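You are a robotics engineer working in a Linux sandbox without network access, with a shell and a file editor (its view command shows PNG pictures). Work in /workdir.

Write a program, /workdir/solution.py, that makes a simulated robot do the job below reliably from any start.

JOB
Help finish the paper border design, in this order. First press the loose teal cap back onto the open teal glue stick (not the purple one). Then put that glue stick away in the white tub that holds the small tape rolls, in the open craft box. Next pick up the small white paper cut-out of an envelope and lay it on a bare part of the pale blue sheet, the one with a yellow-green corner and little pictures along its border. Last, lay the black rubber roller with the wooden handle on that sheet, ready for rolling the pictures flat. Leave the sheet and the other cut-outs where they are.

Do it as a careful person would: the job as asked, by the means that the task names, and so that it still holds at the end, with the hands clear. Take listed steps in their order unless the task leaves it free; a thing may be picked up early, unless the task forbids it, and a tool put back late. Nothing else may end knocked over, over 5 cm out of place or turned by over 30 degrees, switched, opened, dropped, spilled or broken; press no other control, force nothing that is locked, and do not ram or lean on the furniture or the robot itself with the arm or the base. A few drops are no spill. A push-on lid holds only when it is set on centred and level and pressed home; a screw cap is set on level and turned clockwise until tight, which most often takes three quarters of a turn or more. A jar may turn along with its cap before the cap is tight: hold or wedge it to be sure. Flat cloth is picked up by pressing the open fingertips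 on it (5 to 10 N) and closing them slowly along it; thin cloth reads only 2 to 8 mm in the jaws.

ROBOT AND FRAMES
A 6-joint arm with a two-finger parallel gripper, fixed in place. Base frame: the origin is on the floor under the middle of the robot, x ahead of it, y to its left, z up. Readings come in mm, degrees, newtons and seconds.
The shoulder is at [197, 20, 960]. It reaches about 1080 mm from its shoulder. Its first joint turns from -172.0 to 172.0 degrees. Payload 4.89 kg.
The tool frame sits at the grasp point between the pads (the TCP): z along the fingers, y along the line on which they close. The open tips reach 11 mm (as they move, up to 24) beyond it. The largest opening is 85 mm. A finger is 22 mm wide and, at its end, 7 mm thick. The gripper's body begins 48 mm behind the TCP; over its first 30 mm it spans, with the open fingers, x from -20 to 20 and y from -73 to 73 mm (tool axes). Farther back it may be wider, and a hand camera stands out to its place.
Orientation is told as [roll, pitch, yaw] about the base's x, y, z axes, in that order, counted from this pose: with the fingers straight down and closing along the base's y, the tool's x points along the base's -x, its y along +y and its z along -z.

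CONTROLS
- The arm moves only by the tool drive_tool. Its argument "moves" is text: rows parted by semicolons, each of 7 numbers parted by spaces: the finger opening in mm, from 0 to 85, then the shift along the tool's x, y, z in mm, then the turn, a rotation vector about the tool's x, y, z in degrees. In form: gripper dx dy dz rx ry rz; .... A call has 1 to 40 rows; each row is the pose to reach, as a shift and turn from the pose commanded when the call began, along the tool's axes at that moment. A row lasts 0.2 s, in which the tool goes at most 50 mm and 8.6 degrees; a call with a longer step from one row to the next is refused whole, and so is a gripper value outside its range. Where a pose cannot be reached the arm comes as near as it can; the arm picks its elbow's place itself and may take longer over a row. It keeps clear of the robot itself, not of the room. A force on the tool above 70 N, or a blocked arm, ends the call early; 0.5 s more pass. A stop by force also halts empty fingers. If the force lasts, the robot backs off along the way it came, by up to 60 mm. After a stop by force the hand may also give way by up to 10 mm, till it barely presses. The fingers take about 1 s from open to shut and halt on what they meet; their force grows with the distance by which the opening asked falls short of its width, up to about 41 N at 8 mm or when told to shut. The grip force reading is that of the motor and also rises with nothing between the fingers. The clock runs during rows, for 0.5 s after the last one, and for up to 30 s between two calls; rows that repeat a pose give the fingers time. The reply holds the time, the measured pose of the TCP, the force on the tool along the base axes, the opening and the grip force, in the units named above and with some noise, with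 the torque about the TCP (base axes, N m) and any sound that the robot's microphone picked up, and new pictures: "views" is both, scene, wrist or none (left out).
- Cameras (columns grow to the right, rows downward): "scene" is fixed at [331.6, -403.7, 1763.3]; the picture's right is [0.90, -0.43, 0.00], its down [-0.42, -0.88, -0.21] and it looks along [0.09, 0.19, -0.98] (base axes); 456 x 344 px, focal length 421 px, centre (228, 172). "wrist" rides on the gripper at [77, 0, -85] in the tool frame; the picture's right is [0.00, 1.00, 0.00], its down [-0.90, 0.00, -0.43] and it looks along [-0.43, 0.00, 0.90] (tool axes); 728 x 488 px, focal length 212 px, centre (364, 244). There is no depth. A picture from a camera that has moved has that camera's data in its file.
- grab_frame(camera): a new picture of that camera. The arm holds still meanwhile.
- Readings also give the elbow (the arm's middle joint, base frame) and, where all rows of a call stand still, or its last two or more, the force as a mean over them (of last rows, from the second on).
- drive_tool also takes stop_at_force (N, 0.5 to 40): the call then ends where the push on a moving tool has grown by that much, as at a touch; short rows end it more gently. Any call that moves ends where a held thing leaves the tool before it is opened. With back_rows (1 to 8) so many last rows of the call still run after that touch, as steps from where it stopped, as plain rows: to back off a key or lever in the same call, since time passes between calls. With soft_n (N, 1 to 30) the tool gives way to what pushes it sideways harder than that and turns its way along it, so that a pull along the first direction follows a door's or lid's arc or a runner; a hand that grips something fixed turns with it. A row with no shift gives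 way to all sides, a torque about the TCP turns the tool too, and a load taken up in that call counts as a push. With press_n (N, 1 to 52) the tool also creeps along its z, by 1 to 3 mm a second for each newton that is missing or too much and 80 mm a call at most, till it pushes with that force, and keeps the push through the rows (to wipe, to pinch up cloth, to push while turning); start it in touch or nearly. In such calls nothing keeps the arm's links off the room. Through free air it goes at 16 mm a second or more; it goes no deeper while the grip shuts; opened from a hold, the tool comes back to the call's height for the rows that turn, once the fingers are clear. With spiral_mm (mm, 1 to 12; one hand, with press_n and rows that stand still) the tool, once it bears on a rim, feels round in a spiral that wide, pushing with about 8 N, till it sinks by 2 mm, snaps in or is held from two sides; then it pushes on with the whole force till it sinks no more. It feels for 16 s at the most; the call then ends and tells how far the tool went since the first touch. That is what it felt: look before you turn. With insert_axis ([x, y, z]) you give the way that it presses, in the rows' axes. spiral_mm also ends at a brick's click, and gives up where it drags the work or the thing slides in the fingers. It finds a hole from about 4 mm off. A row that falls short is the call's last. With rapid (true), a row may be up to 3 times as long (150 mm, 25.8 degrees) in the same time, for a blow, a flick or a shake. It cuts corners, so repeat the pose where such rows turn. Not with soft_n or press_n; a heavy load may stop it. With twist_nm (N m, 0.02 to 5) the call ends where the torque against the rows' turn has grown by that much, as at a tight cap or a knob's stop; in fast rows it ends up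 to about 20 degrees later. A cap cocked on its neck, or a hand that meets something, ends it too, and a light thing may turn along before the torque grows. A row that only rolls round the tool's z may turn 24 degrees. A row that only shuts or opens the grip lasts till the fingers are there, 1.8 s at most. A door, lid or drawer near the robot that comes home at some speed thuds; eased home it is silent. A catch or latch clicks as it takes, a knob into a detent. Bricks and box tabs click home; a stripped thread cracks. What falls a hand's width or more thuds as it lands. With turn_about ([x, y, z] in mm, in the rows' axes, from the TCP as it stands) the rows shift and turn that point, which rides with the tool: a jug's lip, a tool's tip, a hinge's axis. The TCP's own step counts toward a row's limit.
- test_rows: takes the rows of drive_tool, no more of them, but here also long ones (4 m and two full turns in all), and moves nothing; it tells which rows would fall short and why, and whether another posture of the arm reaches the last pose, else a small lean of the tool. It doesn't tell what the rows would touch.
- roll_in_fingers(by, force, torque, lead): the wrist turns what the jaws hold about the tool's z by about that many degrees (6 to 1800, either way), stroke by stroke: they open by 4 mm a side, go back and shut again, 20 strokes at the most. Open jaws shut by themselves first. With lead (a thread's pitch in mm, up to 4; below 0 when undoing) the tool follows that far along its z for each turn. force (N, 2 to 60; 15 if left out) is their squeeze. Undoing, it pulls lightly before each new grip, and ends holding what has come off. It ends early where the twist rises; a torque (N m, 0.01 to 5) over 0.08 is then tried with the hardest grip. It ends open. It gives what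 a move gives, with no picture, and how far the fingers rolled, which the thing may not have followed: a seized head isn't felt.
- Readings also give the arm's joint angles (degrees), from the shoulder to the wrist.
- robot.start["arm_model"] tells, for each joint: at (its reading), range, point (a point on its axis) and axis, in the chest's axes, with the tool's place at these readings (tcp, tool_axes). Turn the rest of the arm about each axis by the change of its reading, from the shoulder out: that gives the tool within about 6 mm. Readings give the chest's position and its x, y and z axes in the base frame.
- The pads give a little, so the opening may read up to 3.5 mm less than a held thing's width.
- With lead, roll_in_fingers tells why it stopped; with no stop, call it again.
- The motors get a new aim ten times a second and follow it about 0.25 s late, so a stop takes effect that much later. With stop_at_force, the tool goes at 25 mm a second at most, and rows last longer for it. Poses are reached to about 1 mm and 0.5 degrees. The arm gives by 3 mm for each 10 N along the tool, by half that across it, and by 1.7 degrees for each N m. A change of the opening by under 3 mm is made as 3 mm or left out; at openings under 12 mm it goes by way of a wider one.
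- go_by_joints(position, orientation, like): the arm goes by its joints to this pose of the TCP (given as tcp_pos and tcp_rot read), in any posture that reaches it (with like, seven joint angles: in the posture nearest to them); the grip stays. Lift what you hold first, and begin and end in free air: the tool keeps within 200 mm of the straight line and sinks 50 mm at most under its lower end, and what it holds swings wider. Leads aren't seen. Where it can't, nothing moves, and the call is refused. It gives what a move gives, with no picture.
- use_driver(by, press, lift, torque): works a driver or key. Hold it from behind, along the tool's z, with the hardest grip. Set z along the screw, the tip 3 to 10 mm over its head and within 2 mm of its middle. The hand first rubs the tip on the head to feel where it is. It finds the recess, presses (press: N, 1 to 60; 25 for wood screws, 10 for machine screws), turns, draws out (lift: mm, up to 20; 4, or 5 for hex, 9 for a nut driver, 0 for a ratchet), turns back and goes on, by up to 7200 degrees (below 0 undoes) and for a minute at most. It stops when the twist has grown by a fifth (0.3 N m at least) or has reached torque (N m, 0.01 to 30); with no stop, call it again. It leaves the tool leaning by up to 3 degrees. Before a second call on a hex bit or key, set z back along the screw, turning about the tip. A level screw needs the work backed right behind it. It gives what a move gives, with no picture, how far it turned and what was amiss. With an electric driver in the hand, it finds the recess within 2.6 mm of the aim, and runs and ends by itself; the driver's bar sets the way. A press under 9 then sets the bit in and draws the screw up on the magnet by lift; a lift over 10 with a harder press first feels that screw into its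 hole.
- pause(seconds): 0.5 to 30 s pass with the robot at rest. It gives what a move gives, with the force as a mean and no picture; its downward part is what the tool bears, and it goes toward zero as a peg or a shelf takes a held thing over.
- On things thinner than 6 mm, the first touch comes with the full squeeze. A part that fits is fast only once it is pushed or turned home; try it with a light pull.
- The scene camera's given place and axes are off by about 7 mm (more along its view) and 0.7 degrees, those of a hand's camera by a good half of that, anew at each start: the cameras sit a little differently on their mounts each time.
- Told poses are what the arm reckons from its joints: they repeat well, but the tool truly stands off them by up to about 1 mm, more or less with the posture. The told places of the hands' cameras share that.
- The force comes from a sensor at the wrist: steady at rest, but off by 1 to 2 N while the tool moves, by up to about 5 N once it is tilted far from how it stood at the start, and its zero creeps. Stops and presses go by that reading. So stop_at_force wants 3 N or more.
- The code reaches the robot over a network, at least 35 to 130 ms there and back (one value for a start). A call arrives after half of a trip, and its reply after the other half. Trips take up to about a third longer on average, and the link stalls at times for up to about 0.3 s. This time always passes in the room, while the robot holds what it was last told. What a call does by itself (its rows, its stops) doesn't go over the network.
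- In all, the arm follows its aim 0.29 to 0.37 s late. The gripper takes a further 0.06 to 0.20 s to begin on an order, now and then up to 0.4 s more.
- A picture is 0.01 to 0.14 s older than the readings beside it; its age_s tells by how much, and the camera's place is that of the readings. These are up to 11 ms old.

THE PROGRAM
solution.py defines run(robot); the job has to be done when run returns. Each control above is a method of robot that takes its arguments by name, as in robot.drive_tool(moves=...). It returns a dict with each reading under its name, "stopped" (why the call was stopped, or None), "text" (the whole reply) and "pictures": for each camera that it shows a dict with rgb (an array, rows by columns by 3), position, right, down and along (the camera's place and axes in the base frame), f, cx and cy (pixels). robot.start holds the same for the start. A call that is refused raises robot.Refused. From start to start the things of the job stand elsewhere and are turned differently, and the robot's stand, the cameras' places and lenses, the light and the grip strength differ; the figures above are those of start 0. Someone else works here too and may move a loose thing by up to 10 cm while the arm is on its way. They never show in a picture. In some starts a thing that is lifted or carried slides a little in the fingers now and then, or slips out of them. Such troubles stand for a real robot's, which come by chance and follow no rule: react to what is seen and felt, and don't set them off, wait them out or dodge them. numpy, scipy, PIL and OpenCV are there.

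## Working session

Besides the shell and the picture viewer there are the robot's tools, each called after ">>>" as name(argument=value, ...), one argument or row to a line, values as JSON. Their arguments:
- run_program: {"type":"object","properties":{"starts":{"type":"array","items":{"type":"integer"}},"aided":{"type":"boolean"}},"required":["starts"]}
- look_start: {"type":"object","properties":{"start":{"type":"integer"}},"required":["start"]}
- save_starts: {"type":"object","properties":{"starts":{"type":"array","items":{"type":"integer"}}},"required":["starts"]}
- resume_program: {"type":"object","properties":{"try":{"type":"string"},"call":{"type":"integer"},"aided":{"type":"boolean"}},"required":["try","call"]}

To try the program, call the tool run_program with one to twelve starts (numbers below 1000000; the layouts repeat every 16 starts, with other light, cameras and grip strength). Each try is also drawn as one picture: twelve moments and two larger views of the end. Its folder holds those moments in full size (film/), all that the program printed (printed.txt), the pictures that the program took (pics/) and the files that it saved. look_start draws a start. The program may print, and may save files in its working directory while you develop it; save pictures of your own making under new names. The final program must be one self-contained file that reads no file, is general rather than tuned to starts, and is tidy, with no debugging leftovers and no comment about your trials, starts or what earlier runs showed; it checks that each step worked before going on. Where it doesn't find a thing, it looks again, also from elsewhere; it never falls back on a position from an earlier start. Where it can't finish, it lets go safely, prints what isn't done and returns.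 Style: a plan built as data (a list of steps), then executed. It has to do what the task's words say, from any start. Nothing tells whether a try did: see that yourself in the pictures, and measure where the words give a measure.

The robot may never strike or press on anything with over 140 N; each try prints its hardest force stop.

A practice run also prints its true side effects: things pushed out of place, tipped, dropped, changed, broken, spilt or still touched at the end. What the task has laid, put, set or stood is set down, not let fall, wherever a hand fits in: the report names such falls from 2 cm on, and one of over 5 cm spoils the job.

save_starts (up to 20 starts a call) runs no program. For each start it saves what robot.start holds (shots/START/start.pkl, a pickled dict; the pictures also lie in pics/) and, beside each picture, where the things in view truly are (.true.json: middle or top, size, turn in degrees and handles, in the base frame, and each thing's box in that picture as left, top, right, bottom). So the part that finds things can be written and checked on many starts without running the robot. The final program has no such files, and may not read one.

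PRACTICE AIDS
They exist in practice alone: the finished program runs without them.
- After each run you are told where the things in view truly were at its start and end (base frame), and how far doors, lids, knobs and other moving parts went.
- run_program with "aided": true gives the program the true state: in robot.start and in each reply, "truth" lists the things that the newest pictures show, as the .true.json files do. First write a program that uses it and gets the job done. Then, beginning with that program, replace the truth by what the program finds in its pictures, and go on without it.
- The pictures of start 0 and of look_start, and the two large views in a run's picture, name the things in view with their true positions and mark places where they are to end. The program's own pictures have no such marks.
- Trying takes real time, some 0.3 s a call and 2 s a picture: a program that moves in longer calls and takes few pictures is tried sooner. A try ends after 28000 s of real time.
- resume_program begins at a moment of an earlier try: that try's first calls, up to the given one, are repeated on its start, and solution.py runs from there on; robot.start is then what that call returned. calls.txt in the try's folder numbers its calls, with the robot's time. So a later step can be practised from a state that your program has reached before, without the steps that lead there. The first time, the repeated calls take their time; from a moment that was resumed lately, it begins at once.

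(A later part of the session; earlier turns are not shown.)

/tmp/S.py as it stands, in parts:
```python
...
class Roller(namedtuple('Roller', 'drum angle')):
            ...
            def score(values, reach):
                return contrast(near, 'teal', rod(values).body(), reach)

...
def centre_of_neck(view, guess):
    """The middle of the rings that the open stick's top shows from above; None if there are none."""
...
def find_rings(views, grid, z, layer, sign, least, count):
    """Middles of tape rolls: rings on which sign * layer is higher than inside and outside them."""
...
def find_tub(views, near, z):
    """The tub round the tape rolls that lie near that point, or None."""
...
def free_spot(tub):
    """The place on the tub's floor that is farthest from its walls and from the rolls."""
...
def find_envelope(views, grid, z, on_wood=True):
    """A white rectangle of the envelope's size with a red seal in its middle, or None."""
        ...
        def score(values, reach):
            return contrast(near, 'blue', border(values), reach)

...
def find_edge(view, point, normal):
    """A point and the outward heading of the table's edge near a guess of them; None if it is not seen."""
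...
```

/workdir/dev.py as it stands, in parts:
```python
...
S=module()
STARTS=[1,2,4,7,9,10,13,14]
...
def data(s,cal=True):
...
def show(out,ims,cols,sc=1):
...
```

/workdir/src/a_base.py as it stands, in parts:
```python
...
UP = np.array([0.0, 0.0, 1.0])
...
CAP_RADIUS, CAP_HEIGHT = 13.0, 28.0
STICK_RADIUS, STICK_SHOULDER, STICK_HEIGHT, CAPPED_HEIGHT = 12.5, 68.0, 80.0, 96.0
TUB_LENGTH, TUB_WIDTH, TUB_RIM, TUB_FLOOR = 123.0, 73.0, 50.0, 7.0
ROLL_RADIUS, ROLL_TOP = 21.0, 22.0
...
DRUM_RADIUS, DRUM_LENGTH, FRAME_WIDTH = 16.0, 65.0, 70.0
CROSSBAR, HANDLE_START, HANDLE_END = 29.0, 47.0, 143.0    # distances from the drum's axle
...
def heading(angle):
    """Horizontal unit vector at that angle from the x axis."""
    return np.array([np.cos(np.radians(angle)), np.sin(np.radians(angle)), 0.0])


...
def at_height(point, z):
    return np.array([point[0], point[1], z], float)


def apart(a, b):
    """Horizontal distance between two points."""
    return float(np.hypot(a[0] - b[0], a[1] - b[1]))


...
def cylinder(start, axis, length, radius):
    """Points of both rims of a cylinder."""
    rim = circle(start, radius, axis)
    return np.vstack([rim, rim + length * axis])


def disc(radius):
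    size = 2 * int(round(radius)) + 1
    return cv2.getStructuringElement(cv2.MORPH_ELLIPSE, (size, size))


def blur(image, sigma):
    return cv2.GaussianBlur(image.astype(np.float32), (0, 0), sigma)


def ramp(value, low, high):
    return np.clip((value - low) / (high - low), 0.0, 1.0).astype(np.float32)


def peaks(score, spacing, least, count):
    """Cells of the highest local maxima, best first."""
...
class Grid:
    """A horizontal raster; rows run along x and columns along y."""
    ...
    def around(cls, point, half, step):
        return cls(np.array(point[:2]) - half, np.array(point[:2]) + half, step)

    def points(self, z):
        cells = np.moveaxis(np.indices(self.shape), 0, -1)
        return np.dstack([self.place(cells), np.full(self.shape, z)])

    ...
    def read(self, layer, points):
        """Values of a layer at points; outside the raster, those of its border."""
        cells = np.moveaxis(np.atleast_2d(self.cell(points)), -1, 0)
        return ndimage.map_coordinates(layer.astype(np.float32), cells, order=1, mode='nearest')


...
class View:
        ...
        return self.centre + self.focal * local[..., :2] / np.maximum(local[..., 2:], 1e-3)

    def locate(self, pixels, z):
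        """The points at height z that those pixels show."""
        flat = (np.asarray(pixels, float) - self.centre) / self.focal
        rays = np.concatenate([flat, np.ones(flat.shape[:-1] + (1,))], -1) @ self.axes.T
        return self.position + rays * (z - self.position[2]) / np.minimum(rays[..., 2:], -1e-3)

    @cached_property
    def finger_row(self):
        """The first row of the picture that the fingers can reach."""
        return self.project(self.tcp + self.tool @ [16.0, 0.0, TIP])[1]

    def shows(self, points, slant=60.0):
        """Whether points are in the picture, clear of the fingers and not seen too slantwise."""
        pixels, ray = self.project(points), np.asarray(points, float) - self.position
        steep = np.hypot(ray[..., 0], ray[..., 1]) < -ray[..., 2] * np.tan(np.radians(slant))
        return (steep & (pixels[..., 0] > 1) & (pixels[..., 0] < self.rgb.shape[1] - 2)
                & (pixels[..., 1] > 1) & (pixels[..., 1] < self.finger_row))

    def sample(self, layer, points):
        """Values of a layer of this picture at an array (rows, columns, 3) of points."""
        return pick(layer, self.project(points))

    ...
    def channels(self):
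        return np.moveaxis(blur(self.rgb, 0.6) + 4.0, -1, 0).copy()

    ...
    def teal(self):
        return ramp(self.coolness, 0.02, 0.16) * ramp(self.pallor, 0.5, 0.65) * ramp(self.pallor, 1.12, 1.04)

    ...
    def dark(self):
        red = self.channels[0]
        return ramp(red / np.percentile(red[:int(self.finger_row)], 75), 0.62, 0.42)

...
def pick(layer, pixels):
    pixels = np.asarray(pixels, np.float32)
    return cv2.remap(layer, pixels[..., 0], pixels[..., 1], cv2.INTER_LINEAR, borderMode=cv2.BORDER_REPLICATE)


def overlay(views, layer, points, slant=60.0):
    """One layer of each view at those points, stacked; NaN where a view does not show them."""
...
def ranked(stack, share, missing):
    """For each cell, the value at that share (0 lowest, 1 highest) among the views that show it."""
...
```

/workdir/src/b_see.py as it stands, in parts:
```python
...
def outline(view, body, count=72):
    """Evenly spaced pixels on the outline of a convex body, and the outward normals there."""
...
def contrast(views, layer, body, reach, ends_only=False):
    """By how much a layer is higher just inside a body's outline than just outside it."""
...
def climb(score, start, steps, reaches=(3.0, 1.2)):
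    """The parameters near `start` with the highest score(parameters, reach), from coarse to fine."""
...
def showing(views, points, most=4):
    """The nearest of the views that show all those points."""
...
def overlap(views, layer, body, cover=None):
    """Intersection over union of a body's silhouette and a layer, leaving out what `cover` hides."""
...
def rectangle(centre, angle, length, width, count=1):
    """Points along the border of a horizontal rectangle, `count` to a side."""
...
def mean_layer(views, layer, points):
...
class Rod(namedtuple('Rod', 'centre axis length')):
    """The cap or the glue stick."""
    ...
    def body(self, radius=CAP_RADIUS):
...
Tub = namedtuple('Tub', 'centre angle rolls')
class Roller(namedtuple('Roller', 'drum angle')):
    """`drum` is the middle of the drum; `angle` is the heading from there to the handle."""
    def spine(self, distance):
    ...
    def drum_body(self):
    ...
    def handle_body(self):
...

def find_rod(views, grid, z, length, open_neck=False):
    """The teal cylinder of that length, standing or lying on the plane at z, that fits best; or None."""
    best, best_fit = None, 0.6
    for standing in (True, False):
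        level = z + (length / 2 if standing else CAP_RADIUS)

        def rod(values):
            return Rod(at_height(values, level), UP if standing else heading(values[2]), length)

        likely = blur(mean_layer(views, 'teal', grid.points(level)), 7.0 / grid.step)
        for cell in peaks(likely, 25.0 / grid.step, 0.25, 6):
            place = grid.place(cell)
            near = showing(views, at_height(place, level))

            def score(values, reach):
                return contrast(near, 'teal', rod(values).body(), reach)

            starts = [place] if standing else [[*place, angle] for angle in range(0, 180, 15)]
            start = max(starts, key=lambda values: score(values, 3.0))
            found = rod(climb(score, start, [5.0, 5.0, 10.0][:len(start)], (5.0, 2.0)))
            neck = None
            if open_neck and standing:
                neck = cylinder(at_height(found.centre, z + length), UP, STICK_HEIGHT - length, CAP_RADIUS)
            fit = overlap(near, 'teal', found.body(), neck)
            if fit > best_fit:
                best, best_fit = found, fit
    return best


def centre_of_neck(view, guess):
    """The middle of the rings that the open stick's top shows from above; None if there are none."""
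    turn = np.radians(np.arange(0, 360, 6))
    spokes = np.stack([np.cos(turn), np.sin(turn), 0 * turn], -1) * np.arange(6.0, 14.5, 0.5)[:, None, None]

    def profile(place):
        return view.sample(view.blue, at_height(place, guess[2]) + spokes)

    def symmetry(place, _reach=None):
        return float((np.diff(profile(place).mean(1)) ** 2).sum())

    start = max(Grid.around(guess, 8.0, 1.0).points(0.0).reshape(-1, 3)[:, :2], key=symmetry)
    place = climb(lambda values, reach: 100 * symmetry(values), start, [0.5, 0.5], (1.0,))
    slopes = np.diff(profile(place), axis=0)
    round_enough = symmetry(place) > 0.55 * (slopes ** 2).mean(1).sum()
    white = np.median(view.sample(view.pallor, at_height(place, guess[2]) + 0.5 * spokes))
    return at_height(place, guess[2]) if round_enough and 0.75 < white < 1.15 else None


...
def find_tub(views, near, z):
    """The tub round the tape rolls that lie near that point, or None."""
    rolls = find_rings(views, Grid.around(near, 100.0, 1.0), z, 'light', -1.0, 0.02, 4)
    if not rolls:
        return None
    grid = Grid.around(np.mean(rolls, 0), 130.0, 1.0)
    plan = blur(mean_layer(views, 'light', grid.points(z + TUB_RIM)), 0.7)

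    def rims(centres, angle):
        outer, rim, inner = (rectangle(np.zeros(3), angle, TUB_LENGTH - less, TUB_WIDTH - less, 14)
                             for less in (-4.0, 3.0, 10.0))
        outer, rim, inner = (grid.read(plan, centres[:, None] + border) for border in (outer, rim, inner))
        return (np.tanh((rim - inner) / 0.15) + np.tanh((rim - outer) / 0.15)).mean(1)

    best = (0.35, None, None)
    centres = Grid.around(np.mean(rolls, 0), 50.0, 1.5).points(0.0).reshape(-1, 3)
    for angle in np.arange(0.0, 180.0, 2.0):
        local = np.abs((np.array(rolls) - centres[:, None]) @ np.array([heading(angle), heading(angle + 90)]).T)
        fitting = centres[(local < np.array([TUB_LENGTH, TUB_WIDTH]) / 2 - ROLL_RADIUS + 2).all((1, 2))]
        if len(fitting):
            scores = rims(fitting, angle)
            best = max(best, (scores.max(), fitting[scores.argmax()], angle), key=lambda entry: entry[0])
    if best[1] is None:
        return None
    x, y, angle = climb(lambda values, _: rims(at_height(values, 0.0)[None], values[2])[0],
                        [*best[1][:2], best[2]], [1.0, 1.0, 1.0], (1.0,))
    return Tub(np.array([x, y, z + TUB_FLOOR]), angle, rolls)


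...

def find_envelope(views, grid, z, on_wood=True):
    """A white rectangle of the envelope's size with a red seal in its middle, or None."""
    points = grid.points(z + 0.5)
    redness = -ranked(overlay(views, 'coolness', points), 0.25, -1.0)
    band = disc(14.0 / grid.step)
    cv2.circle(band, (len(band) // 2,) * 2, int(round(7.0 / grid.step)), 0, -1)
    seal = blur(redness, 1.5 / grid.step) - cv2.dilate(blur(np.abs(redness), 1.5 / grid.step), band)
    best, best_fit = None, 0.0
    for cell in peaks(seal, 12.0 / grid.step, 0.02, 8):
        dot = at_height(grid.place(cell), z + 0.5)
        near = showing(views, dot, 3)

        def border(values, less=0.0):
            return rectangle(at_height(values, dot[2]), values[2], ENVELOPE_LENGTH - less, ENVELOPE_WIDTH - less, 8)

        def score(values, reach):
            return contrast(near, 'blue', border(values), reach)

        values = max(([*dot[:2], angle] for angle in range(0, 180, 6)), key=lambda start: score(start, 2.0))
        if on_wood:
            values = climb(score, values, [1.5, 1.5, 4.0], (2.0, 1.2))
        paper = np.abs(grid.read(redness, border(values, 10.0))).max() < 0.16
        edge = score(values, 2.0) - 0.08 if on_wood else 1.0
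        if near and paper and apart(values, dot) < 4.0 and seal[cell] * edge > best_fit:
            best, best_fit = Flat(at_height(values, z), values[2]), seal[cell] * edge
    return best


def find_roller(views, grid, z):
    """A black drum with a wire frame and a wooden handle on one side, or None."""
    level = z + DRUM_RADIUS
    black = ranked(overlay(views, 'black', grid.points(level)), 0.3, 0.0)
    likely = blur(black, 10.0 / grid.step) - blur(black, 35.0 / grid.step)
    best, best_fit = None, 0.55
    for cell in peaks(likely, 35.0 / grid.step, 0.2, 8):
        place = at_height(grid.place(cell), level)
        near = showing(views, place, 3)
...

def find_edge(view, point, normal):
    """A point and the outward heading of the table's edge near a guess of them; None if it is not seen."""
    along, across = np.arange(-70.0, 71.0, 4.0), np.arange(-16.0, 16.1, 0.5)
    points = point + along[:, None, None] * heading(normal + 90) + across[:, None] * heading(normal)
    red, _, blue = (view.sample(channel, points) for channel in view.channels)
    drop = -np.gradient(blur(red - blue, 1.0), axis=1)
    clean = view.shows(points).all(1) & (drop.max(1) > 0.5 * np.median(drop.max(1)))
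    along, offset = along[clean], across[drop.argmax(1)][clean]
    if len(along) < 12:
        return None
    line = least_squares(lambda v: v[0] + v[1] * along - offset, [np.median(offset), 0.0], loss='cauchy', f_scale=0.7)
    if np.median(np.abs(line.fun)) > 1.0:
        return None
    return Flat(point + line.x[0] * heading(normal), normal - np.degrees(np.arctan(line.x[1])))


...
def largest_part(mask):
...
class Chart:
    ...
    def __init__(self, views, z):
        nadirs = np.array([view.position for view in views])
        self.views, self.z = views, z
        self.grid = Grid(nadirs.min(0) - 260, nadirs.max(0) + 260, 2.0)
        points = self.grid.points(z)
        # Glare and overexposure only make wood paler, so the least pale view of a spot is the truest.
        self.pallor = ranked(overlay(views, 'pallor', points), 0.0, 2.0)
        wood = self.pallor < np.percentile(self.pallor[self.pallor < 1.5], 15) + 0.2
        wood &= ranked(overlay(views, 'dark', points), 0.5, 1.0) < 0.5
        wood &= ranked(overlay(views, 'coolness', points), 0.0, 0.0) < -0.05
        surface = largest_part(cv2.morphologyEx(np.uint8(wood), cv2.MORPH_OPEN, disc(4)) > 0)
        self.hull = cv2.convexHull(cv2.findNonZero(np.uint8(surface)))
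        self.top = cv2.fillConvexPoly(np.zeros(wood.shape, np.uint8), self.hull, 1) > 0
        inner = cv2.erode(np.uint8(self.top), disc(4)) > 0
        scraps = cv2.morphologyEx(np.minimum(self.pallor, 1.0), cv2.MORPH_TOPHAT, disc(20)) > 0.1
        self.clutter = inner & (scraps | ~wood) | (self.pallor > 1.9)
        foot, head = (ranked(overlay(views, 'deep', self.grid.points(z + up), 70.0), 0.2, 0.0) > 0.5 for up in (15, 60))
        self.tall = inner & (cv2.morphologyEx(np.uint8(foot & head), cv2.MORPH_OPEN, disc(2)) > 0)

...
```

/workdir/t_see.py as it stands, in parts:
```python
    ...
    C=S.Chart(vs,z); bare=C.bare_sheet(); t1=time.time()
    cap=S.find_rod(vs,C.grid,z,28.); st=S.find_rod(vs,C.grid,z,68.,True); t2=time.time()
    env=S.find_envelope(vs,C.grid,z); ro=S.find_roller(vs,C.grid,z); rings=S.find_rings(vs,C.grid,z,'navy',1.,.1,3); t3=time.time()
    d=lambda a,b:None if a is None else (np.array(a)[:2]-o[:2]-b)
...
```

View /workdir/v/a.png

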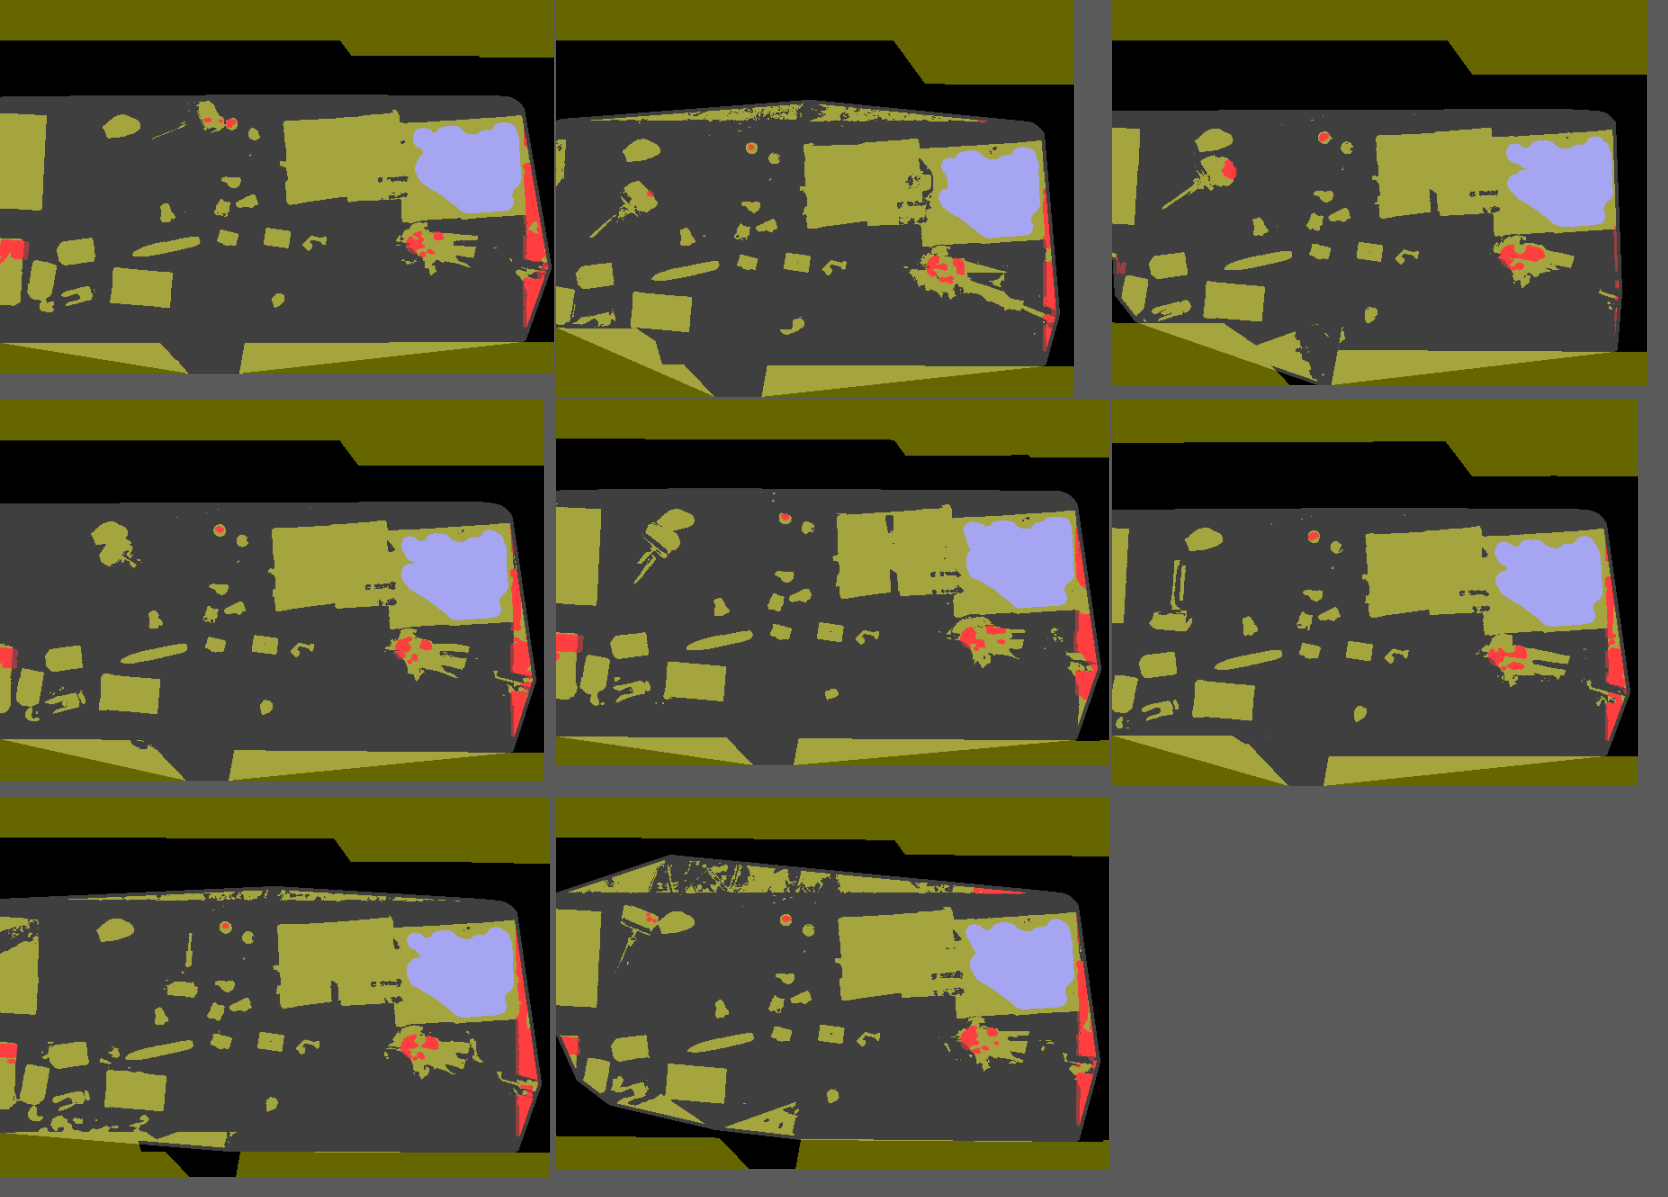

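```bash
cd /workdir; cat > t_see2.py <<'E'
from dev import *
np.set_printoptions(precision=1,suppress=True)
for s in STARTS:
    V,T,o,mount=data(s); z=750.
    d=lambda a,b:None if a is None else (np.array(a)[:2]-o[:2]-b)
    e=np.array([715,-304,z])+o; g=S.Grid.around(e,110,1.)
    out=[S.find_envelope([v],g,z) for v in V['env']+V['cal'][:3]+V['survey'][2:3]]
    st=np.array([485,-355,830.])+o
    print(s,'env',[x and d(x.centre,[715,-304]) for x in out],'neck',[d(S.centre_of_neck(v,st+[3,-4,0]),[485,-355]) for v in V['stick']])
    t=time.time(); tub=S.find_tub(V['tub'][:1],np.array([491,-59,z])+o,z)
    ed=S.find_edge(V['edge'][0],np.array([404,-335,z])+o,183.)
    print('   tub',tub and (d(tub.centre,[483,-97]),round(tub.angle,1),[d(r,[0,0]) for r in tub.rolls],d(S.free_spot(tub),[0,0])),'%.1f'%(time.time()-t),'edge',ed and (d(ed.centre,[400,-335]),round(ed.angle,1)))
E
python3 t_see2.py
```

```text
1 env [array([0.4, 1.3]), array([0.8, 1.5]), array([0.3, 1.5]), None, array([0.7, 1.2])] neck [array([0.6, 1.8]), array([0.3, 1.8])]
   tub None 0.1 edge (array([ 1.3, -0.1]), np.float64(180.2))
2 env [array([ 1.5, -3.1]), array([ 1.7, -3. ]), array([ 1.5, -3.1]), None, array([ 1.3, -3.4])] neck [array([ 1.3, -2.4]), array([ 1.4, -2.5])]
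   tub None 0.1 edge (array([ 2.2, -0.1]), np.float64(180.2))
4 env [array([ 2.3, -0.7]), array([ 2.6, -0.5]), array([ 2.4, -0.6]), array([ -0.2, -97.1]), array([ 2.5, -0.5])] neck [array([ 2.3, -0.3]), array([ 2.4, -0.5])]
   tub None 0.1 edge (array([ 3.9, -0. ]), np.float64(180.1))
7 env [array([ 1.1, -1.5]), array([ 0.9, -1.6]), array([ 0.8, -1.6]), None, array([ 0.8, -1.5])] neck [array([ 1. , -0.7]), array([ 0.8, -0.8])]
   tub None 0.1 edge (array([ 1.9, -0.1]), np.float64(180.2))
9 env [array([-2.1, -2.1]), array([-2.4, -2.3]), array([-2.6, -2.2]), array([ -5.4, -98.1]), array([-2.3, -2.1])] neck [array([-1.7, -1. ]), array([-1.9, -1.3])]
   tub None 0.1 edge (array([-1.4, -0.3]), np.float64(180.1))
10 env [array([ 1.7, -1.1]), array([ 1.8, -1. ]), array([ 1.7, -1. ]), None, array([ 2. , -1.2])] neck [array([ 1.8, -0.3]), array([ 1.7, -0.2])]
   tub None 0.2 edge (array([ 2.7, -0.1]), np.float64(180.3))
13 env [array([-1.8, -2. ]), array([-1.6, -1.8]), array([-1.7, -1.5]), None, array([-1.8, -1.7])] neck [array([-1.9, -0.5]), array([-2. , -0.6])]
   tub None 0.1 edge (array([-0.5, -0.2]), np.float64(180.0))
14 env [array([ 0.1, -2.8]), array([ 0.3, -2.9]), array([ 0.1, -2.7]), None, array([ 0.2, -2.7])] neck [array([ 0. , -1.9]), array([ 0.2, -1.9])]
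   tub None 0.1 edge (array([ 1.8, -0.1]), np.float64(180.7))
```

```bash
cd /workdir; cat > t_dbg.py <<'E'
from dev import *
np.set_printoptions(precision=2,suppress=True)
pk=S.peaks
def spy(score,sp,least,count):
    r=pk(score,sp,least,count); print('   peaks',[round(float(score[c]),2) for c in r]); return r
S.peaks=spy
for s in STARTS:
    V,T,o,mount=data(s); z=750.
    r=S.find_rings(V['tub'][:1],S.Grid.around(np.array([491,-59,z])+o,100,1.),z,'light',-1,.01,5); print(s,[(x-o)[:2].round() for x in r])
S.peaks=pk
ims=[]
for s in (4,13,9,2):
    V,T,o,mount=data(s)
    for v in (V['survey'][0],V['survey'][2],V['survey'][3]):
        ims+=[np.dstack([v.black,v.teal,v.dark*.5])[:280,60:660]]
show('v/a.png',ims,3)
E
python3 t_dbg.py
```

```text
   peaks [0.57, 0.16, 0.05, 0.03]
1 [array([491., -57.]), array([ 476., -104.]), array([391., -77.]), array([538., -24.])]
   peaks [0.62, 0.15, 0.02]
2 [array([492., -61.]), array([ 477., -108.]), array([539., -27.])]
   peaks [0.62, 0.22, 0.02, 0.02]
4 [array([493., -59.]), array([ 478., -106.]), array([540., -27.]), array([537., -77.])]
   peaks [0.72, 0.24, 0.04, 0.02]
7 [array([491., -60.]), array([ 476., -107.]), array([538., -27.]), array([535., -78.])]
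   peaks [0.48, 0.1, 0.03]
9 [array([488., -60.]), array([ 474., -107.]), array([535., -29.])]
   peaks [0.67, 0.23, 0.06, 0.01]
10 [array([492., -60.]), array([ 477., -107.]), array([539., -27.]), array([537., -77.])]
   peaks [0.5, 0.1, 0.05]
13 [array([489., -60.]), array([ 474., -107.]), array([536., -28.])]
   peaks [0.71, 0.24, 0.03]
14 [array([490., -61.]), array([ 476., -108.]), array([537., -28.])]
```

View /workdir/v/a.png

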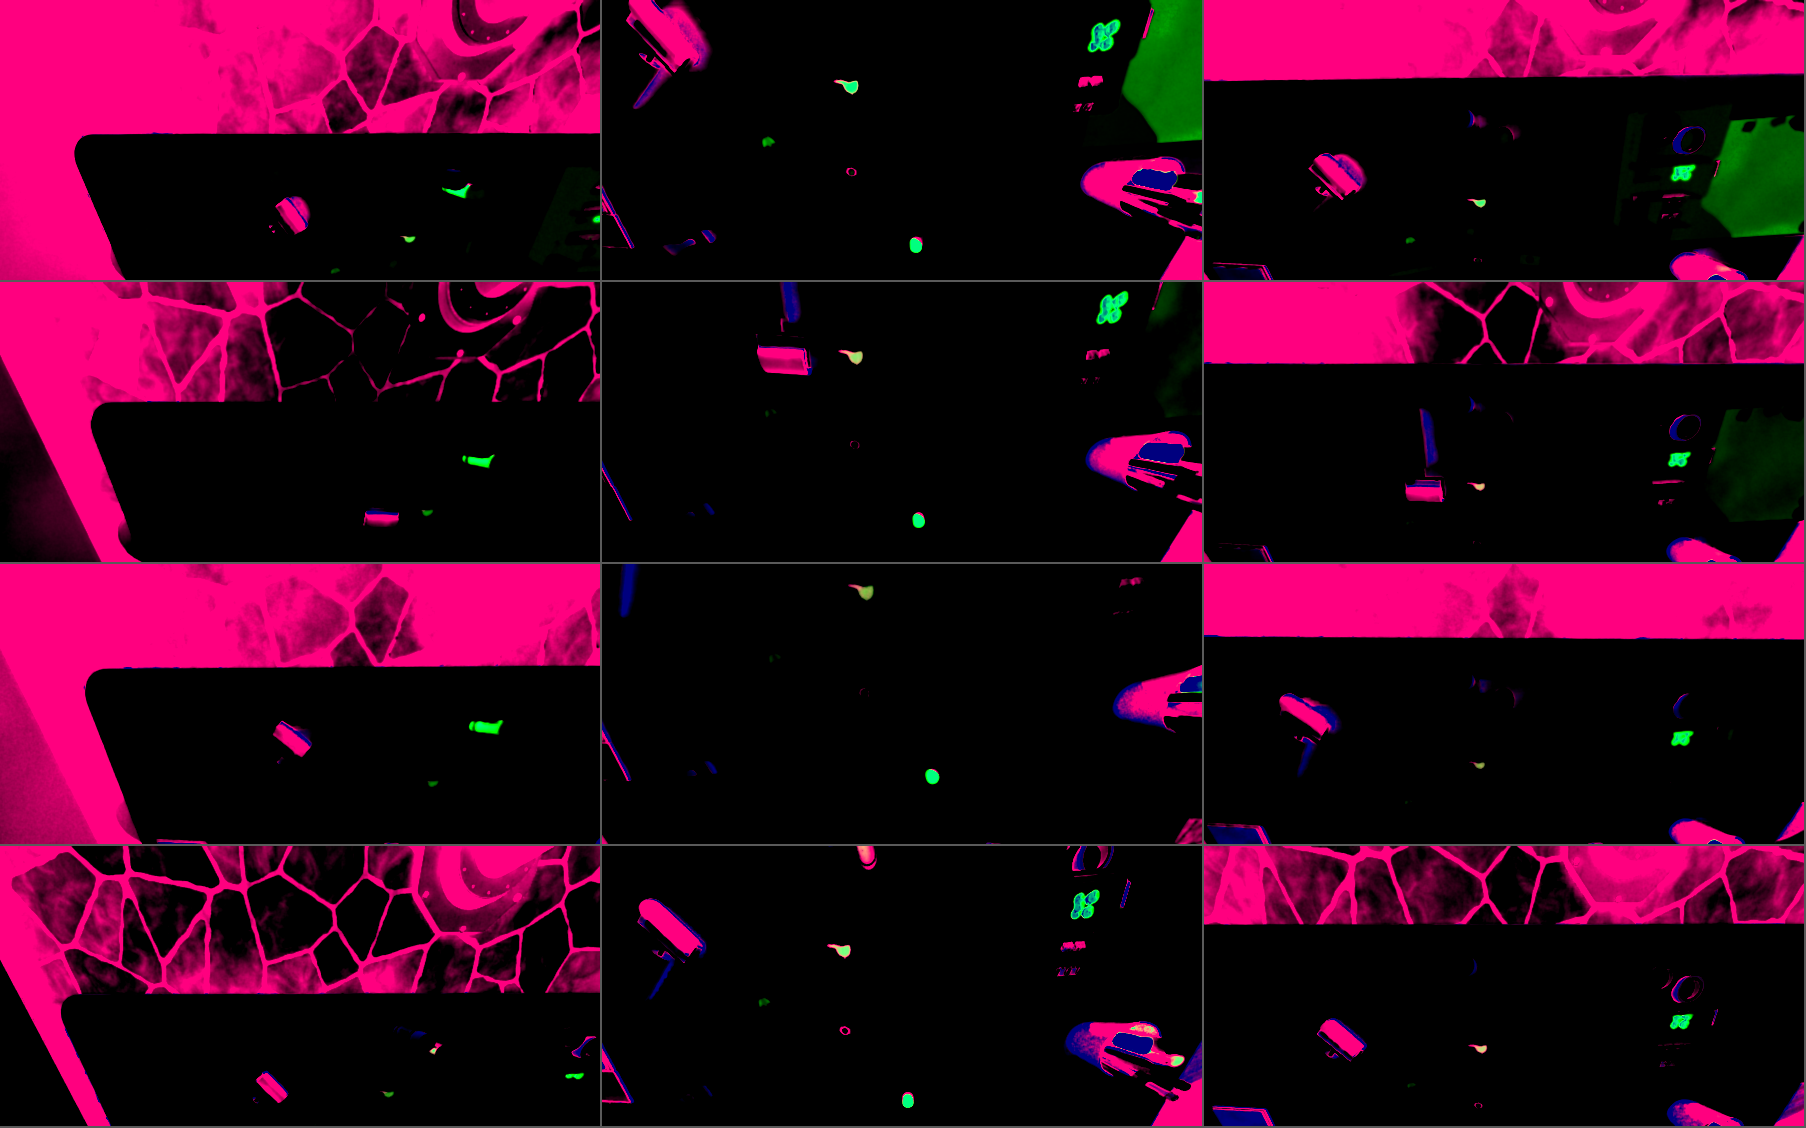

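```bash
cd /workdir; python3 - <<'E'
s=open('src/a_base.py').read()
s=s.replace('''    @cached_property
    def pallor(self):''','''    @cached_property
    def warmth(self):
        """Red minus blue: near 1 for the table top, much less for the floor."""
        excess = self.channels[0] - self.channels[2]
        return excess / max(np.percentile(excess[:int(self.finger_row)], 92), 100.0).astype(np.float32)

    @cached_property
    def pallor(self):''').replace("max(np.percentile(excess[:int(self.finger_row)], 92), 100.0).astype(np.float32)","max(float(np.percentile(excess[:int(self.finger_row)], 92)), 100.0)")
s=s.replace("return ramp(self.coolness, 0.02, 0.16) * ramp(self.pallor, 0.5, 0.65) * ramp(self.pallor, 1.12, 1.04)",
 "vivid = np.maximum(ramp(self.coolness, 0.1, 0.2), ramp(self.coolness, 0.0, 0.12) * ramp(self.unred, 0.45, 0.6))\n        return vivid * ramp(self.pallor, 0.5, 0.65) * ramp(self.pallor, 1.12, 1.04)")
s=s.replace("0.62, 0.42)","0.7, 0.5)")
open('src/a_base.py','w').write(s)
s=open('src/b_see.py').read()
a=s.index('def find_rod('); b=s.index('def centre_of_neck')
s=s[:a]+'''def find_rods(views, grid, z, length):
    """Teal cylinders of that length that stand or lie on the plane at z, the best fit first."""
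    found = []
    for standing in (True, False):
        level = z + (length / 2 if standing else CAP_RADIUS)

        def rod(values):
            return Rod(at_height(values, level), UP if standing else heading(values[2]), length)

        likely = blur(mean_layer(views, 'teal', grid.points(level)), 7.0 / grid.step)
        for cell in peaks(likely, 25.0 / grid.step, 0.2, 6):
            place = grid.place(cell)
            near = showing(views, at_height(place, level))

            def score(values, reach):
                return contrast(near, 'teal', rod(values).body(), reach)

            starts = [place] if standing else [[*place, angle] for angle in range(0, 180, 15)]
            start = max(starts, key=lambda values: score(values, 3.0))
            best = rod(climb(score, start, [5.0, 5.0, 10.0][:len(start)], (5.0, 2.0)))
            neck = None
            if standing and length == STICK_SHOULDER:
                neck = cylinder(at_height(best.centre, z + length), UP, STICK_HEIGHT - length, CAP_RADIUS)
            found.append((overlap(near, 'teal', best.body(), neck) * (0.5 + 0.5 * on_wood(near, best.body())), best))
    if DEBUG: print([(round(float(f),2),r.centre[:2].round(),int(r.standing)) for f,r in sorted(found,key=lambda e:-e[0])[:5]])
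    return [rod for fit, rod in sorted(found, key=lambda entry: -entry[0]) if fit > 0.45]


def on_wood(views, body):
    """The share of a body's surroundings that has the colour of the table."""
    shares = [0.0]
    for view in views:
        pixels, normals = outline(view, body)
        shares.append((pick(view.coolness, [pixels + 5.0 * normals]) < -0.04).mean())
    return max(shares)


'''+s[b:]
s=s.replace('''    rolls = find_rings(views, Grid.around(near, 100.0, 1.0), z, 'light', -1.0, 0.02, 4)
    if not rolls:
        return None
    grid = Grid.around(np.mean(rolls, 0), 130.0, 1.0)
''','''    rings = find_rings(views, Grid.around(near, 100.0, 1.0), z, 'light', -1.0, 0.03, 5)
    if not rings:
        return None
    grid = Grid.around(rings[0], 130.0, 1.0)
''')
s=s.replace('''    best = (0.35, None, None)
    centres = Grid.around(np.mean(rolls, 0), 50.0, 1.5).points(0.0).reshape(-1, 3)
    for angle in np.arange(0.0, 180.0, 2.0):
        local = np.abs((np.array(rolls) - centres[:, None]) @ np.array([heading(angle), heading(angle + 90)]).T)
        fitting = centres[(local < np.array([TUB_LENGTH, TUB_WIDTH]) / 2 - ROLL_RADIUS + 2).all((1, 2))]
        if len(fitting):
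            scores = rims(fitting, angle)
            best = max(best, (scores.max(), fitting[scores.argmax()], angle), key=lambda entry: entry[0])
    if best[1] is None:
        return None
    x, y, angle = climb(lambda values, _: rims(at_height(values, 0.0)[None], values[2])[0],
                        [*best[1][:2], best[2]], [1.0, 1.0, 1.0], (1.0,))
    return Tub(np.array([x, y, z + TUB_FLOOR]), angle, rolls)
''','''    play = np.array([TUB_LENGTH, TUB_WIDTH]) / 2 - ROLL_RADIUS + 1.0
    offsets = Grid(-play, play, 1.5).points(0.0).reshape(-1, 3)[:, :2]
    starts = []
    for angle in np.arange(0.0, 180.0, 2.0):
        centres = rings[0] + offsets @ [heading(angle), heading(angle + 90)]
        starts.append([*centres[rims(centres, angle).argmax(), :2], angle])

    def score(values, _reach=None):
        return rims(at_height(values, 0.0)[None], values[2])[0]

    values = climb(score, max(starts, key=score), [1.0, 1.0, 1.0], (1.0,))
    centre, angle = at_height(values, z + TUB_FLOOR), values[2]
    axes = np.array([heading(angle), heading(angle + 90)])
    rolls = [ring for ring in rings if (np.abs(axes @ (ring - centre)) < play + 3.0).all()]
    if DEBUG: print('   rim',score(values))
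    return Tub(centre, angle, rolls) if score(values) > 0.35 else None
''')
s=s.replace('''        edge = score(values, 2.0) - 0.08 if on_wood else 1.0
        if near and paper''','''        inside, outside = (mean_layer(near or views, 'blue', border(values, less)[None]) for less in (7.0, -7.0))
        edge = np.percentile(inside - outside, 25) - 0.05 if on_table else 1.0
        if DEBUG and paper: print('    env',dot.round(),round(float(seal[cell]),2),round(float(edge),2),round(apart(values,dot),1))
        if near and paper''').replace("def find_envelope(views, grid, z, on_wood=True)","def find_envelope(views, grid, z, on_table=True)").replace("        if on_wood:\n","        if on_table:\n")
a=s.index('def find_roller('); b=s.index('def find_edge')
s=s[:a]+'''def find_roller(views, grid, z, allowed=True):
    """A black drum with a wire frame and a wooden handle on one side, or None."""
    level = z + DRUM_RADIUS
    black = ranked(overlay(views, 'black', grid.points(level)), 0.3, 0.0)
    likely = blur(black, 10.0 / grid.step) - 0.8 * blur(black, 35.0 / grid.step)
    best, best_fit = None, 0.03
    for cell in peaks(likely * allowed, 35.0 / grid.step, 0.15, 8):
        place = at_height(grid.place(cell), level)
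        near = showing(views, place, 3)

        def roller(values):
            return Roller(at_height(values, level), values[2])

        def frame(values):
            """How much whiter than its surroundings the crossbar is."""
            across = np.outer(np.linspace(-30.0, 30.0, 15), heading(values[2] + 90))
            lines = roller(values).spine(CROSSBAR + np.array([-5.0, 0.0, 5.0]))[:, None] + across
            before, wire, after = np.mean([view.sample(view.blue, lines) for view in near], 0)
            return float(np.percentile(wire - np.maximum(before, after), 30))

        def drum(values, reach):
            return contrast(near, 'unred', roller(values).drum_body(), reach)

        def whole(values, reach):
            handle = roller(values).handle_body()
            seen = showing(near, handle)
            return (drum(values, reach) + frame(values)
                    + 2 * contrast(seen, 'coolness', handle, reach) + 0.5 * contrast(seen, 'blue', handle, reach))

        if not near:
            continue
        start = max(([*place[:2], angle] for angle in range(0, 180, 10)), key=lambda values: drum(values, 4.0))
        start = climb(drum, start, [5.0, 5.0, 8.0], (5.0, 2.0))
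        starts = [start + [*heading(start[2])[:2] * shift, turn] for turn in (0, 180) for shift in (-8, -4, 0, 4, 8)]
        values = climb(whole, max(starts, key=lambda values: whole(values, 2.5)), [2.0, 2.0, 4.0], (2.5, 1.5))
        core = rectangle(at_height(values, level), values[2], 12.0, 44.0, 5)
        fit = frame(values) * max(drum(values, 2.5), 0.0) * mean_layer(near, 'dark', core[None]).mean() * 4
        if DEBUG: print('    rol',values.round(),round(frame(values),2),round(drum(values,2.5),2),round(float(fit),3))
        if fit > best_fit:
            best, best_fit = roller(values), fit
    return best


'''+s[b:]
s=s.replace('''        wood = self.pallor < np.percentile(self.pallor[self.pallor < 1.5], 15) + 0.2
        wood &= ranked(overlay(views, 'dark', points), 0.5, 1.0) < 0.5
        wood &= ranked(overlay(views, 'coolness', points), 0.0, 0.0) < -0.05
        surface = largest_part(cv2.morphologyEx(np.uint8(wood), cv2.MORPH_OPEN, disc(4)) > 0)
''','''        warm = ranked(overlay(views, 'warmth', points), 0.4, 0.0) > 0.62
        surface = largest_part(cv2.morphologyEx(np.uint8(warm), cv2.MORPH_OPEN, disc(7)) > 0)
        wood = self.pallor < np.median(self.pallor[surface]) + 0.19
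        wood &= ranked(overlay(views, 'black', points), 0.5, 1.0) < 0.5
        wood &= ranked(overlay(views, 'coolness', points), 0.0, 0.0) < -0.05
''')
s='DEBUG=False\n'+s
open('src/b_see.py','w').write(s)
s=open('t_see.py').read()
s=s.replace("cap=S.find_rod(vs,C.grid,z,28.); st=S.find_rod(vs,C.grid,z,68.,True)","S.DEBUG=True; st=(S.find_rods(vs,C.grid,z,68.)+[None])[0]; cap=([c for c in S.find_rods(vs,C.grid,z,28.) if S.apart(c.centre,st.centre)>25]+[None])[0]").replace("S.find_roller(vs,C.grid,z)","S.find_roller(vs,C.grid,z,C.top)")
open('t_see.py','w').write(s)
E
python3 t_see.py | sed 's/array//g;s/np.float64//g;s/np.True_/T/g;s/np.False_/F/g'; python3 t_see2.py | sed 's/array//g;s/np.float64//g'
```

```text
[(0.66, ([ 436., -401.]), 1), (0.45, ([ 803., -348.]), 1), (0.4, ([ 430., -399.]), 0), (0.28, ([ 802., -344.]), 0), (0.16, ([686., 151.]), 1)]
[(0.64, ([ 433., -403.]), 1), (0.58, ([ 801., -348.]), 1), (0.57, ([ 432., -401.]), 0), (0.56, ([ 801., -343.]), 0), (0.26, ([ 551., -451.]), 0)]
    env [ 664. -352.  750.] 0.16 0.5 2.1
    env [ 266. -402.  750.] 0.05 -0.06 5.1
    env [534. -74. 750.] 0.03 -0.09 6.0
    env [512. 202. 750.] 0.02 -0.07 0.3
    rol [ 401. -502.  291.] 0.12 0.19 0.095
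    rol [673. -44. 314.] -0.04 0.14 -0.019
    rol [683.  -2.  63.] -0.01 0.15 -0.006
    rol [686.   4.  79.] -0.01 0.19 -0.007
    rol [ 401. -502.  291.] 0.12 0.2 0.098
    rol [896. 206.  90.] -0.0 0.14 -0.001
    rol [688. -25. -36.] -0.03 0.16 -0.02
    rol [830. 207.  92.] -0.0 0.12 -0.002
1 2.1 1.7 3.5 cap (([1.2, 2.3]), T) stick (([1. , 4.5]), T) env (([0.6, 1.4]), 82) roll (([ 1.8, -0.1]), (0.2)) rings [([0.6, 1.2])]
[(0.61, ([ 535., -455.]), 1), (0.4, ([ 903., -408.]), 1), (0.34, ([ 532., -459.]), 0), (0.33, ([ 908., -428.]), 0), (0.3, ([ 902., -399.]), 0)]
[(0.6, ([ 903., -400.]), 0), (0.59, ([ 902., -402.]), 1), (0.59, ([ 903., -403.]), 0), (0.58, ([ 902., -403.]), 1), (0.55, ([ 534., -455.]), 1)]
    env [ 766. -408.  750.] 0.25 0.51 0.9
    rol [ 621. -747.  310.] 0.2 0.33 0.263
    rol [769. -66. 348.] -0.02 0.17 -0.016
    rol [770. -78. 191.] -0.04 0.14 -0.021
    rol [991. 155.  91.] -0.0 0.17 -0.001
    rol [ 621. -746.  310.] 0.2 0.32 0.263
    rol [908. 156. 271.] -0.02 0.14 -0.01
    rol [807. -62.  51.] -0.01 0.13 -0.005
    rol [ 448. -561.  179.] -0.0 0.06 -0.001
2 2.3 2.0 3.3 cap (([ 3.3, -0.5]), F) stick (([-0.3,  0.1]), T) env (([ 1.5, -3.2]), 82) roll (([ 4. , -5.6]), (-0.2)) rings [([ 1.1, -3. ])]
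[(0.62, ([ 534., -404.]), 1), (0.42, ([ 532., -401.]), 0), (0.23, ([ 906., -351.]), 1), (0.17, ([592., -97.]), 1), (0.17, ([592., -97.]), 1)]
[(0.65, ([ 536., -405.]), 1), (0.6, ([ 534., -403.]), 0), (0.29, ([ 903., -351.]), 1), (0.29, ([ 904., -353.]), 0), (0.29, ([ 639., -452.]), 1)]
    env [ 767. -355.  750.] 0.17 0.52 0.9
    env [ 689. -411.  750.] 0.05 -0.05 6.6
    rol [ 591. -691.  305.] 0.28 0.2 0.225
    rol [790. -37. 299.] -0.02 0.16 -0.013
    rol [792.   5. 252.] -0.02 0.12 -0.008
    rol [808.  -2. 338.] -0.01 0.13 -0.004
    rol [ 591. -691.  305.] 0.28 0.2 0.226
    rol [993. 206.  92.] -0.0 0.17 -0.0
    rol [ 805. -924.  267.] -0.0 0.24 -0.003
    rol [919. 206.  88.] -0.01 0.16 -0.006
4 2.1 2.1 3.1 cap None stick (([-0.5,  1.3]), T) env (([ 2.6, -0.5]), 82) roll (([ 4.8, -3.3]), (1.1)) rings [([ 1.7, -1.5])]
[(0.73, ([ 483., -405.]), 1), (0.44, ([ 477., -400.]), 0), (0.44, ([ 852., -351.]), 1), (0.28, ([ 852., -349.]), 0), (0.13, ([745., 143.]), 1)]
[(0.66, ([ 484., -405.]), 1), (0.6, ([ 483., -404.]), 0), (0.57, ([ 851., -351.]), 1), (0.55, ([ 852., -346.]), 0), (0.31, ([ 588., -456.]), 0)]
    env [ 714. -356.  750.] 0.26 0.54 1.4
    env [ 318. -406.  750.] 0.06 -0.05 1.5
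    env [474.  -8. 750.] 0.06 -0.05 2.5
    rol [ 503. -688.   56.] 0.28 0.45 0.499
    rol [739. -30. 322.] -0.03 0.18 -0.019
    rol [736.  -0. 259.] -0.02 0.2 -0.019
    rol [717. -18. 184.] -0.02 0.15 -0.011
    rol [758.  30.   5.] -0.02 0.11 -0.008
    rol [941. 203.  91.] -0.0 0.16 -0.002
    rol [ 503. -688.   56.] 0.24 0.43 0.405
    rol [ 818. -929.  266.] -0.0 0.18 -0.0
7 1.9 1.9 3.4 cap (([ 1. , -0.9]), T) stick (([-1.6, -0.1]), T) env (([ 0.8, -1.6]), 82) roll (([ 0.9, -0.8]), (-0.3)) rings [([ 1.4, -2.9])]
[(0.56, ([ 429., -404.]), 1), (0.35, ([ 801., -350.]), 1), (0.35, ([ 430., -404.]), 0), (0.22, ([ 798., -346.]), 0), (0.19, ([663.,  56.]), 1)]
[(0.53, ([ 432., -404.]), 1), (0.49, ([ 428., -404.]), 0), (0.46, ([ 798., -351.]), 1), (0.45, ([ 799., -347.]), 0), (0.3, ([655.,  79.]), 0)]
    env [ 661. -357.  750.] 0.12 0.4 1.6
    env [ 583. -411.  750.] 0.06 -0.05 7.8
    env [ 515. -225.  750.] 0.05 -0.05 15.2
    env [533. -77. 750.] 0.05 -0.14 7.0
    rol [684. -32. 138.] -0.02 0.18 -0.014
    rol [ 454. -726.  322.] 0.14 0.33 0.184
    rol [688.   0. 121.] -0.05 0.12 -0.023
    rol [656.  22.   6.] -0.02 0.11 -0.01
    rol [ 454. -726.  322.] 0.15 0.32 0.188
    rol [679. -53.  48.] -0.01 0.17 -0.004
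    rol [780. 203.  91.] -0.01 0.26 -0.006
    rol [ 454. -725.  322.] 0.13 0.33 0.175
9 1.9 2.0 3.8 cap (([-2.3, -0.9]), T) stick (([-5.6,  0.7]), T) env (([-2.4, -2.2]), 82) roll (([-1.1, -2.7]), (-0.1)) rings [([-1.9, -6. ])]
[(0.56, ([ 483., -453.]), 1), (0.43, ([ 856., -400.]), 1), (0.37, ([ 482., -452.]), 0), (0.28, ([ 855., -395.]), 0), (0.19, ([ 541., -146.]), 1)]
[(0.57, ([ 853., -396.]), 0), (0.57, ([ 853., -400.]), 1), (0.55, ([ 484., -453.]), 0), (0.48, ([ 483., -454.]), 1), (0.33, ([ 539., -151.]), 0)]
    env [ 715. -406.  750.] 0.18 0.51 1.7
    env [565. 150. 750.] 0.05 -0.07 6.6
    rol [ 651. -810.  177.] 0.23 0.44 0.411
    rol [728. -75. 190.] 0.0 0.1 0.001
    rol [ 651. -810.  177.] 0.23 0.44 0.411
    rol [739. -45. 256.] -0.01 0.12 -0.005
    rol [941. 157.  92.] -0.01 0.15 -0.002
    rol [752. -58. 342.] -0.01 0.11 -0.003
    rol [726. -47.  90.] -0.03 0.11 -0.011
    rol [892. 153.  85.] -0.0 0.1 -0.002
10 2.1 2.2 3.4 cap (([3.2, 3.9]), F) stick (([-2.5,  1.7]), T) env (([ 1.9, -1. ]), 82) roll (([2.4, 0.1]), (0.6)) rings [([ 0.5, -1. ])]
[(0.66, ([ 529., -354.]), 1), (0.38, ([ 528., -357.]), 0), (0.18, ([ 902., -302.]), 1), (0.16, ([588., -46.]), 1), (0.14, ([802., 187.]), 1)]
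[(0.63, ([ 529., -354.]), 1), (0.57, ([ 530., -353.]), 0), (0.27, ([586., -52.]), 0), (0.24, ([ 899., -302.]), 1), (0.24, ([ 899., -297.]), 0)]
    env [ 763. -307.  750.] 0.13 0.45 1.2
    rol [765.  31.  -7.] -0.02 0.17 -0.016
    rol [ 646. -502.  177.] 0.23 0.32 0.248
    rol [801.  43. 339.] -0.01 0.14 -0.003
    rol [767.  69. 169.] -0.02 0.19 -0.015
    rol [992. 254.  93.] -0.01 0.16 -0.003
    rol [ 439. -638.  206.] -0.0 0.06 -0.001
    rol [804.  97.  37.] -0.03 0.05 -0.002
    rol [ 648. -501.  178.] 0.27 0.43 0.468
13 2.0 2.0 3.5 cap None stick (([-6.1,  1. ]), T) env (([-1.7, -1.6]), 82) roll (([-2. , -1.1]), (-0.1)) rings [([-2.5, -3.6])]
[(0.68, ([ 435., -405.]), 1), (0.45, ([ 802., -352.]), 1), (0.4, ([ 432., -404.]), 0), (0.28, ([ 801., -349.]), 0), (0.22, ([684., 196.]), 1)]
[(0.65, ([ 433., -406.]), 1), (0.59, ([ 432., -405.]), 0), (0.58, ([ 801., -352.]), 1), (0.57, ([ 800., -348.]), 0), (0.31, ([ 537., -454.]), 1)]
    env [ 663. -358.  750.] 0.22 0.51 2.1
    rol [ 410. -772.  337.] 0.29 0.42 0.495
    rol [685.  -0.  80.] -0.02 0.19 -0.012
    rol [ 408. -773.  338.] 0.26 0.44 0.451
    rol [685.  -0.  80.] -0.02 0.2 -0.012
    rol [674. -54.  28.] -0.0 0.14 -0.001
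    rol [891. 202.  92.] -0.01 0.14 -0.002
    rol [829. 201.  91.] -0.01 0.11 -0.002
    rol [ 341. -180.  179.] -0.01 0.08 -0.002
14 2.0 2.1 3.7 cap (([ 1., -2.]), T) stick (([0.1, 0.3]), T) env (([ 0.3, -2.7]), 82) roll (([ 2.5, -0.8]), (-0.1)) rings [([ 0.3, -2.6])]
1 env [([0.4, 1.3]), ([0.8, 1.5]), ([0.3, 1.5]), None, ([0.7, 1.2])] neck [([0.6, 1.8]), ([0.3, 1.8])]
   tub (([0.5, 1.6]), (93.8), [([491., -57.]), ([ 476., -104.])], ([ 501.1, -134.3])) 1.2 edge (([ 1.3, -0.1]), (180.2))
2 env [([ 1.5, -3.1]), ([ 1.7, -3. ]), ([ 1.5, -3.1]), None, ([ 1.3, -3.4])] neck [([ 1.3, -2.4]), ([ 1.4, -2.5])]
   tub (([ 1.1, -2.2]), (93.8), [([492., -61.]), ([ 477., -108.])], ([ 502.2, -138.5])) 1.3 edge (([ 2.2, -0.1]), (180.2))
4 env [([ 2.3, -0.7]), ([ 2.6, -0.5]), ([ 2.4, -0.6]), None, ([ 2.5, -0.5])] neck [([ 2.3, -0.3]), ([ 2.4, -0.5])]
   tub (([ 2.4, -0.4]), (93.8), [([493., -59.]), ([ 478., -106.])], ([ 503. , -136.4])) 1.2 edge (([ 3.9, -0. ]), (180.1))
7 env [([ 1.1, -1.5]), ([ 0.9, -1.6]), ([ 0.8, -1.6]), None, ([ 0.8, -1.5])] neck [([ 1. , -0.7]), ([ 0.8, -0.8])]
   tub (([ 0.7, -1.1]), (93.7), [([491., -60.]), ([ 476., -107.])], ([ 501.3, -137. ])) 1.1 edge (([ 1.9, -0.1]), (180.2))
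9 env [([-2.1, -2.1]), ([-2.4, -2.3]), ([-2.6, -2.2]), None, ([-2.3, -2.1])] neck [([-1.7, -1. ]), ([-1.9, -1.3])]
   tub (([-2.2, -1.4]), (93.7), [([488., -60.]), ([ 474., -107.])], ([ 498.9, -137.8])) 1.2 edge (([-1.4, -0.3]), (180.1))
10 env [([ 1.7, -1.1]), ([ 1.8, -1. ]), ([ 1.7, -1. ]), None, ([ 2. , -1.2])] neck [([ 1.8, -0.3]), ([ 1.7, -0.2])]
   tub (([ 1.6, -0.5]), (93.8), [([492., -60.]), ([ 477., -107.])], ([ 502.8, -136.9])) 1.3 edge (([ 2.7, -0.1]), (180.3))
13 env [([-1.8, -2. ]), ([-1.6, -1.8]), ([-1.7, -1.5]), None, ([-1.8, -1.7])] neck [([-1.9, -0.5]), ([-2. , -0.6])]
   tub (([-1.8, -0.8]), (93.7), [([489., -60.]), ([ 474., -107.])], ([ 499.3, -137.2])) 1.2 edge (([-0.5, -0.2]), (180.0))
14 env [([ 0.1, -2.8]), ([ 0.3, -2.9]), ([ 0.1, -2.7]), None, ([ 0.2, -2.7])] neck [([ 0. , -1.9]), ([ 0.2, -1.9])]
   tub (([-0.2, -2.1]), (93.7), [([490., -61.]), ([ 476., -108.])], ([ 500.9, -138.5])) 1.3 edge (([ 1.8, -0.1]), (180.7))
```

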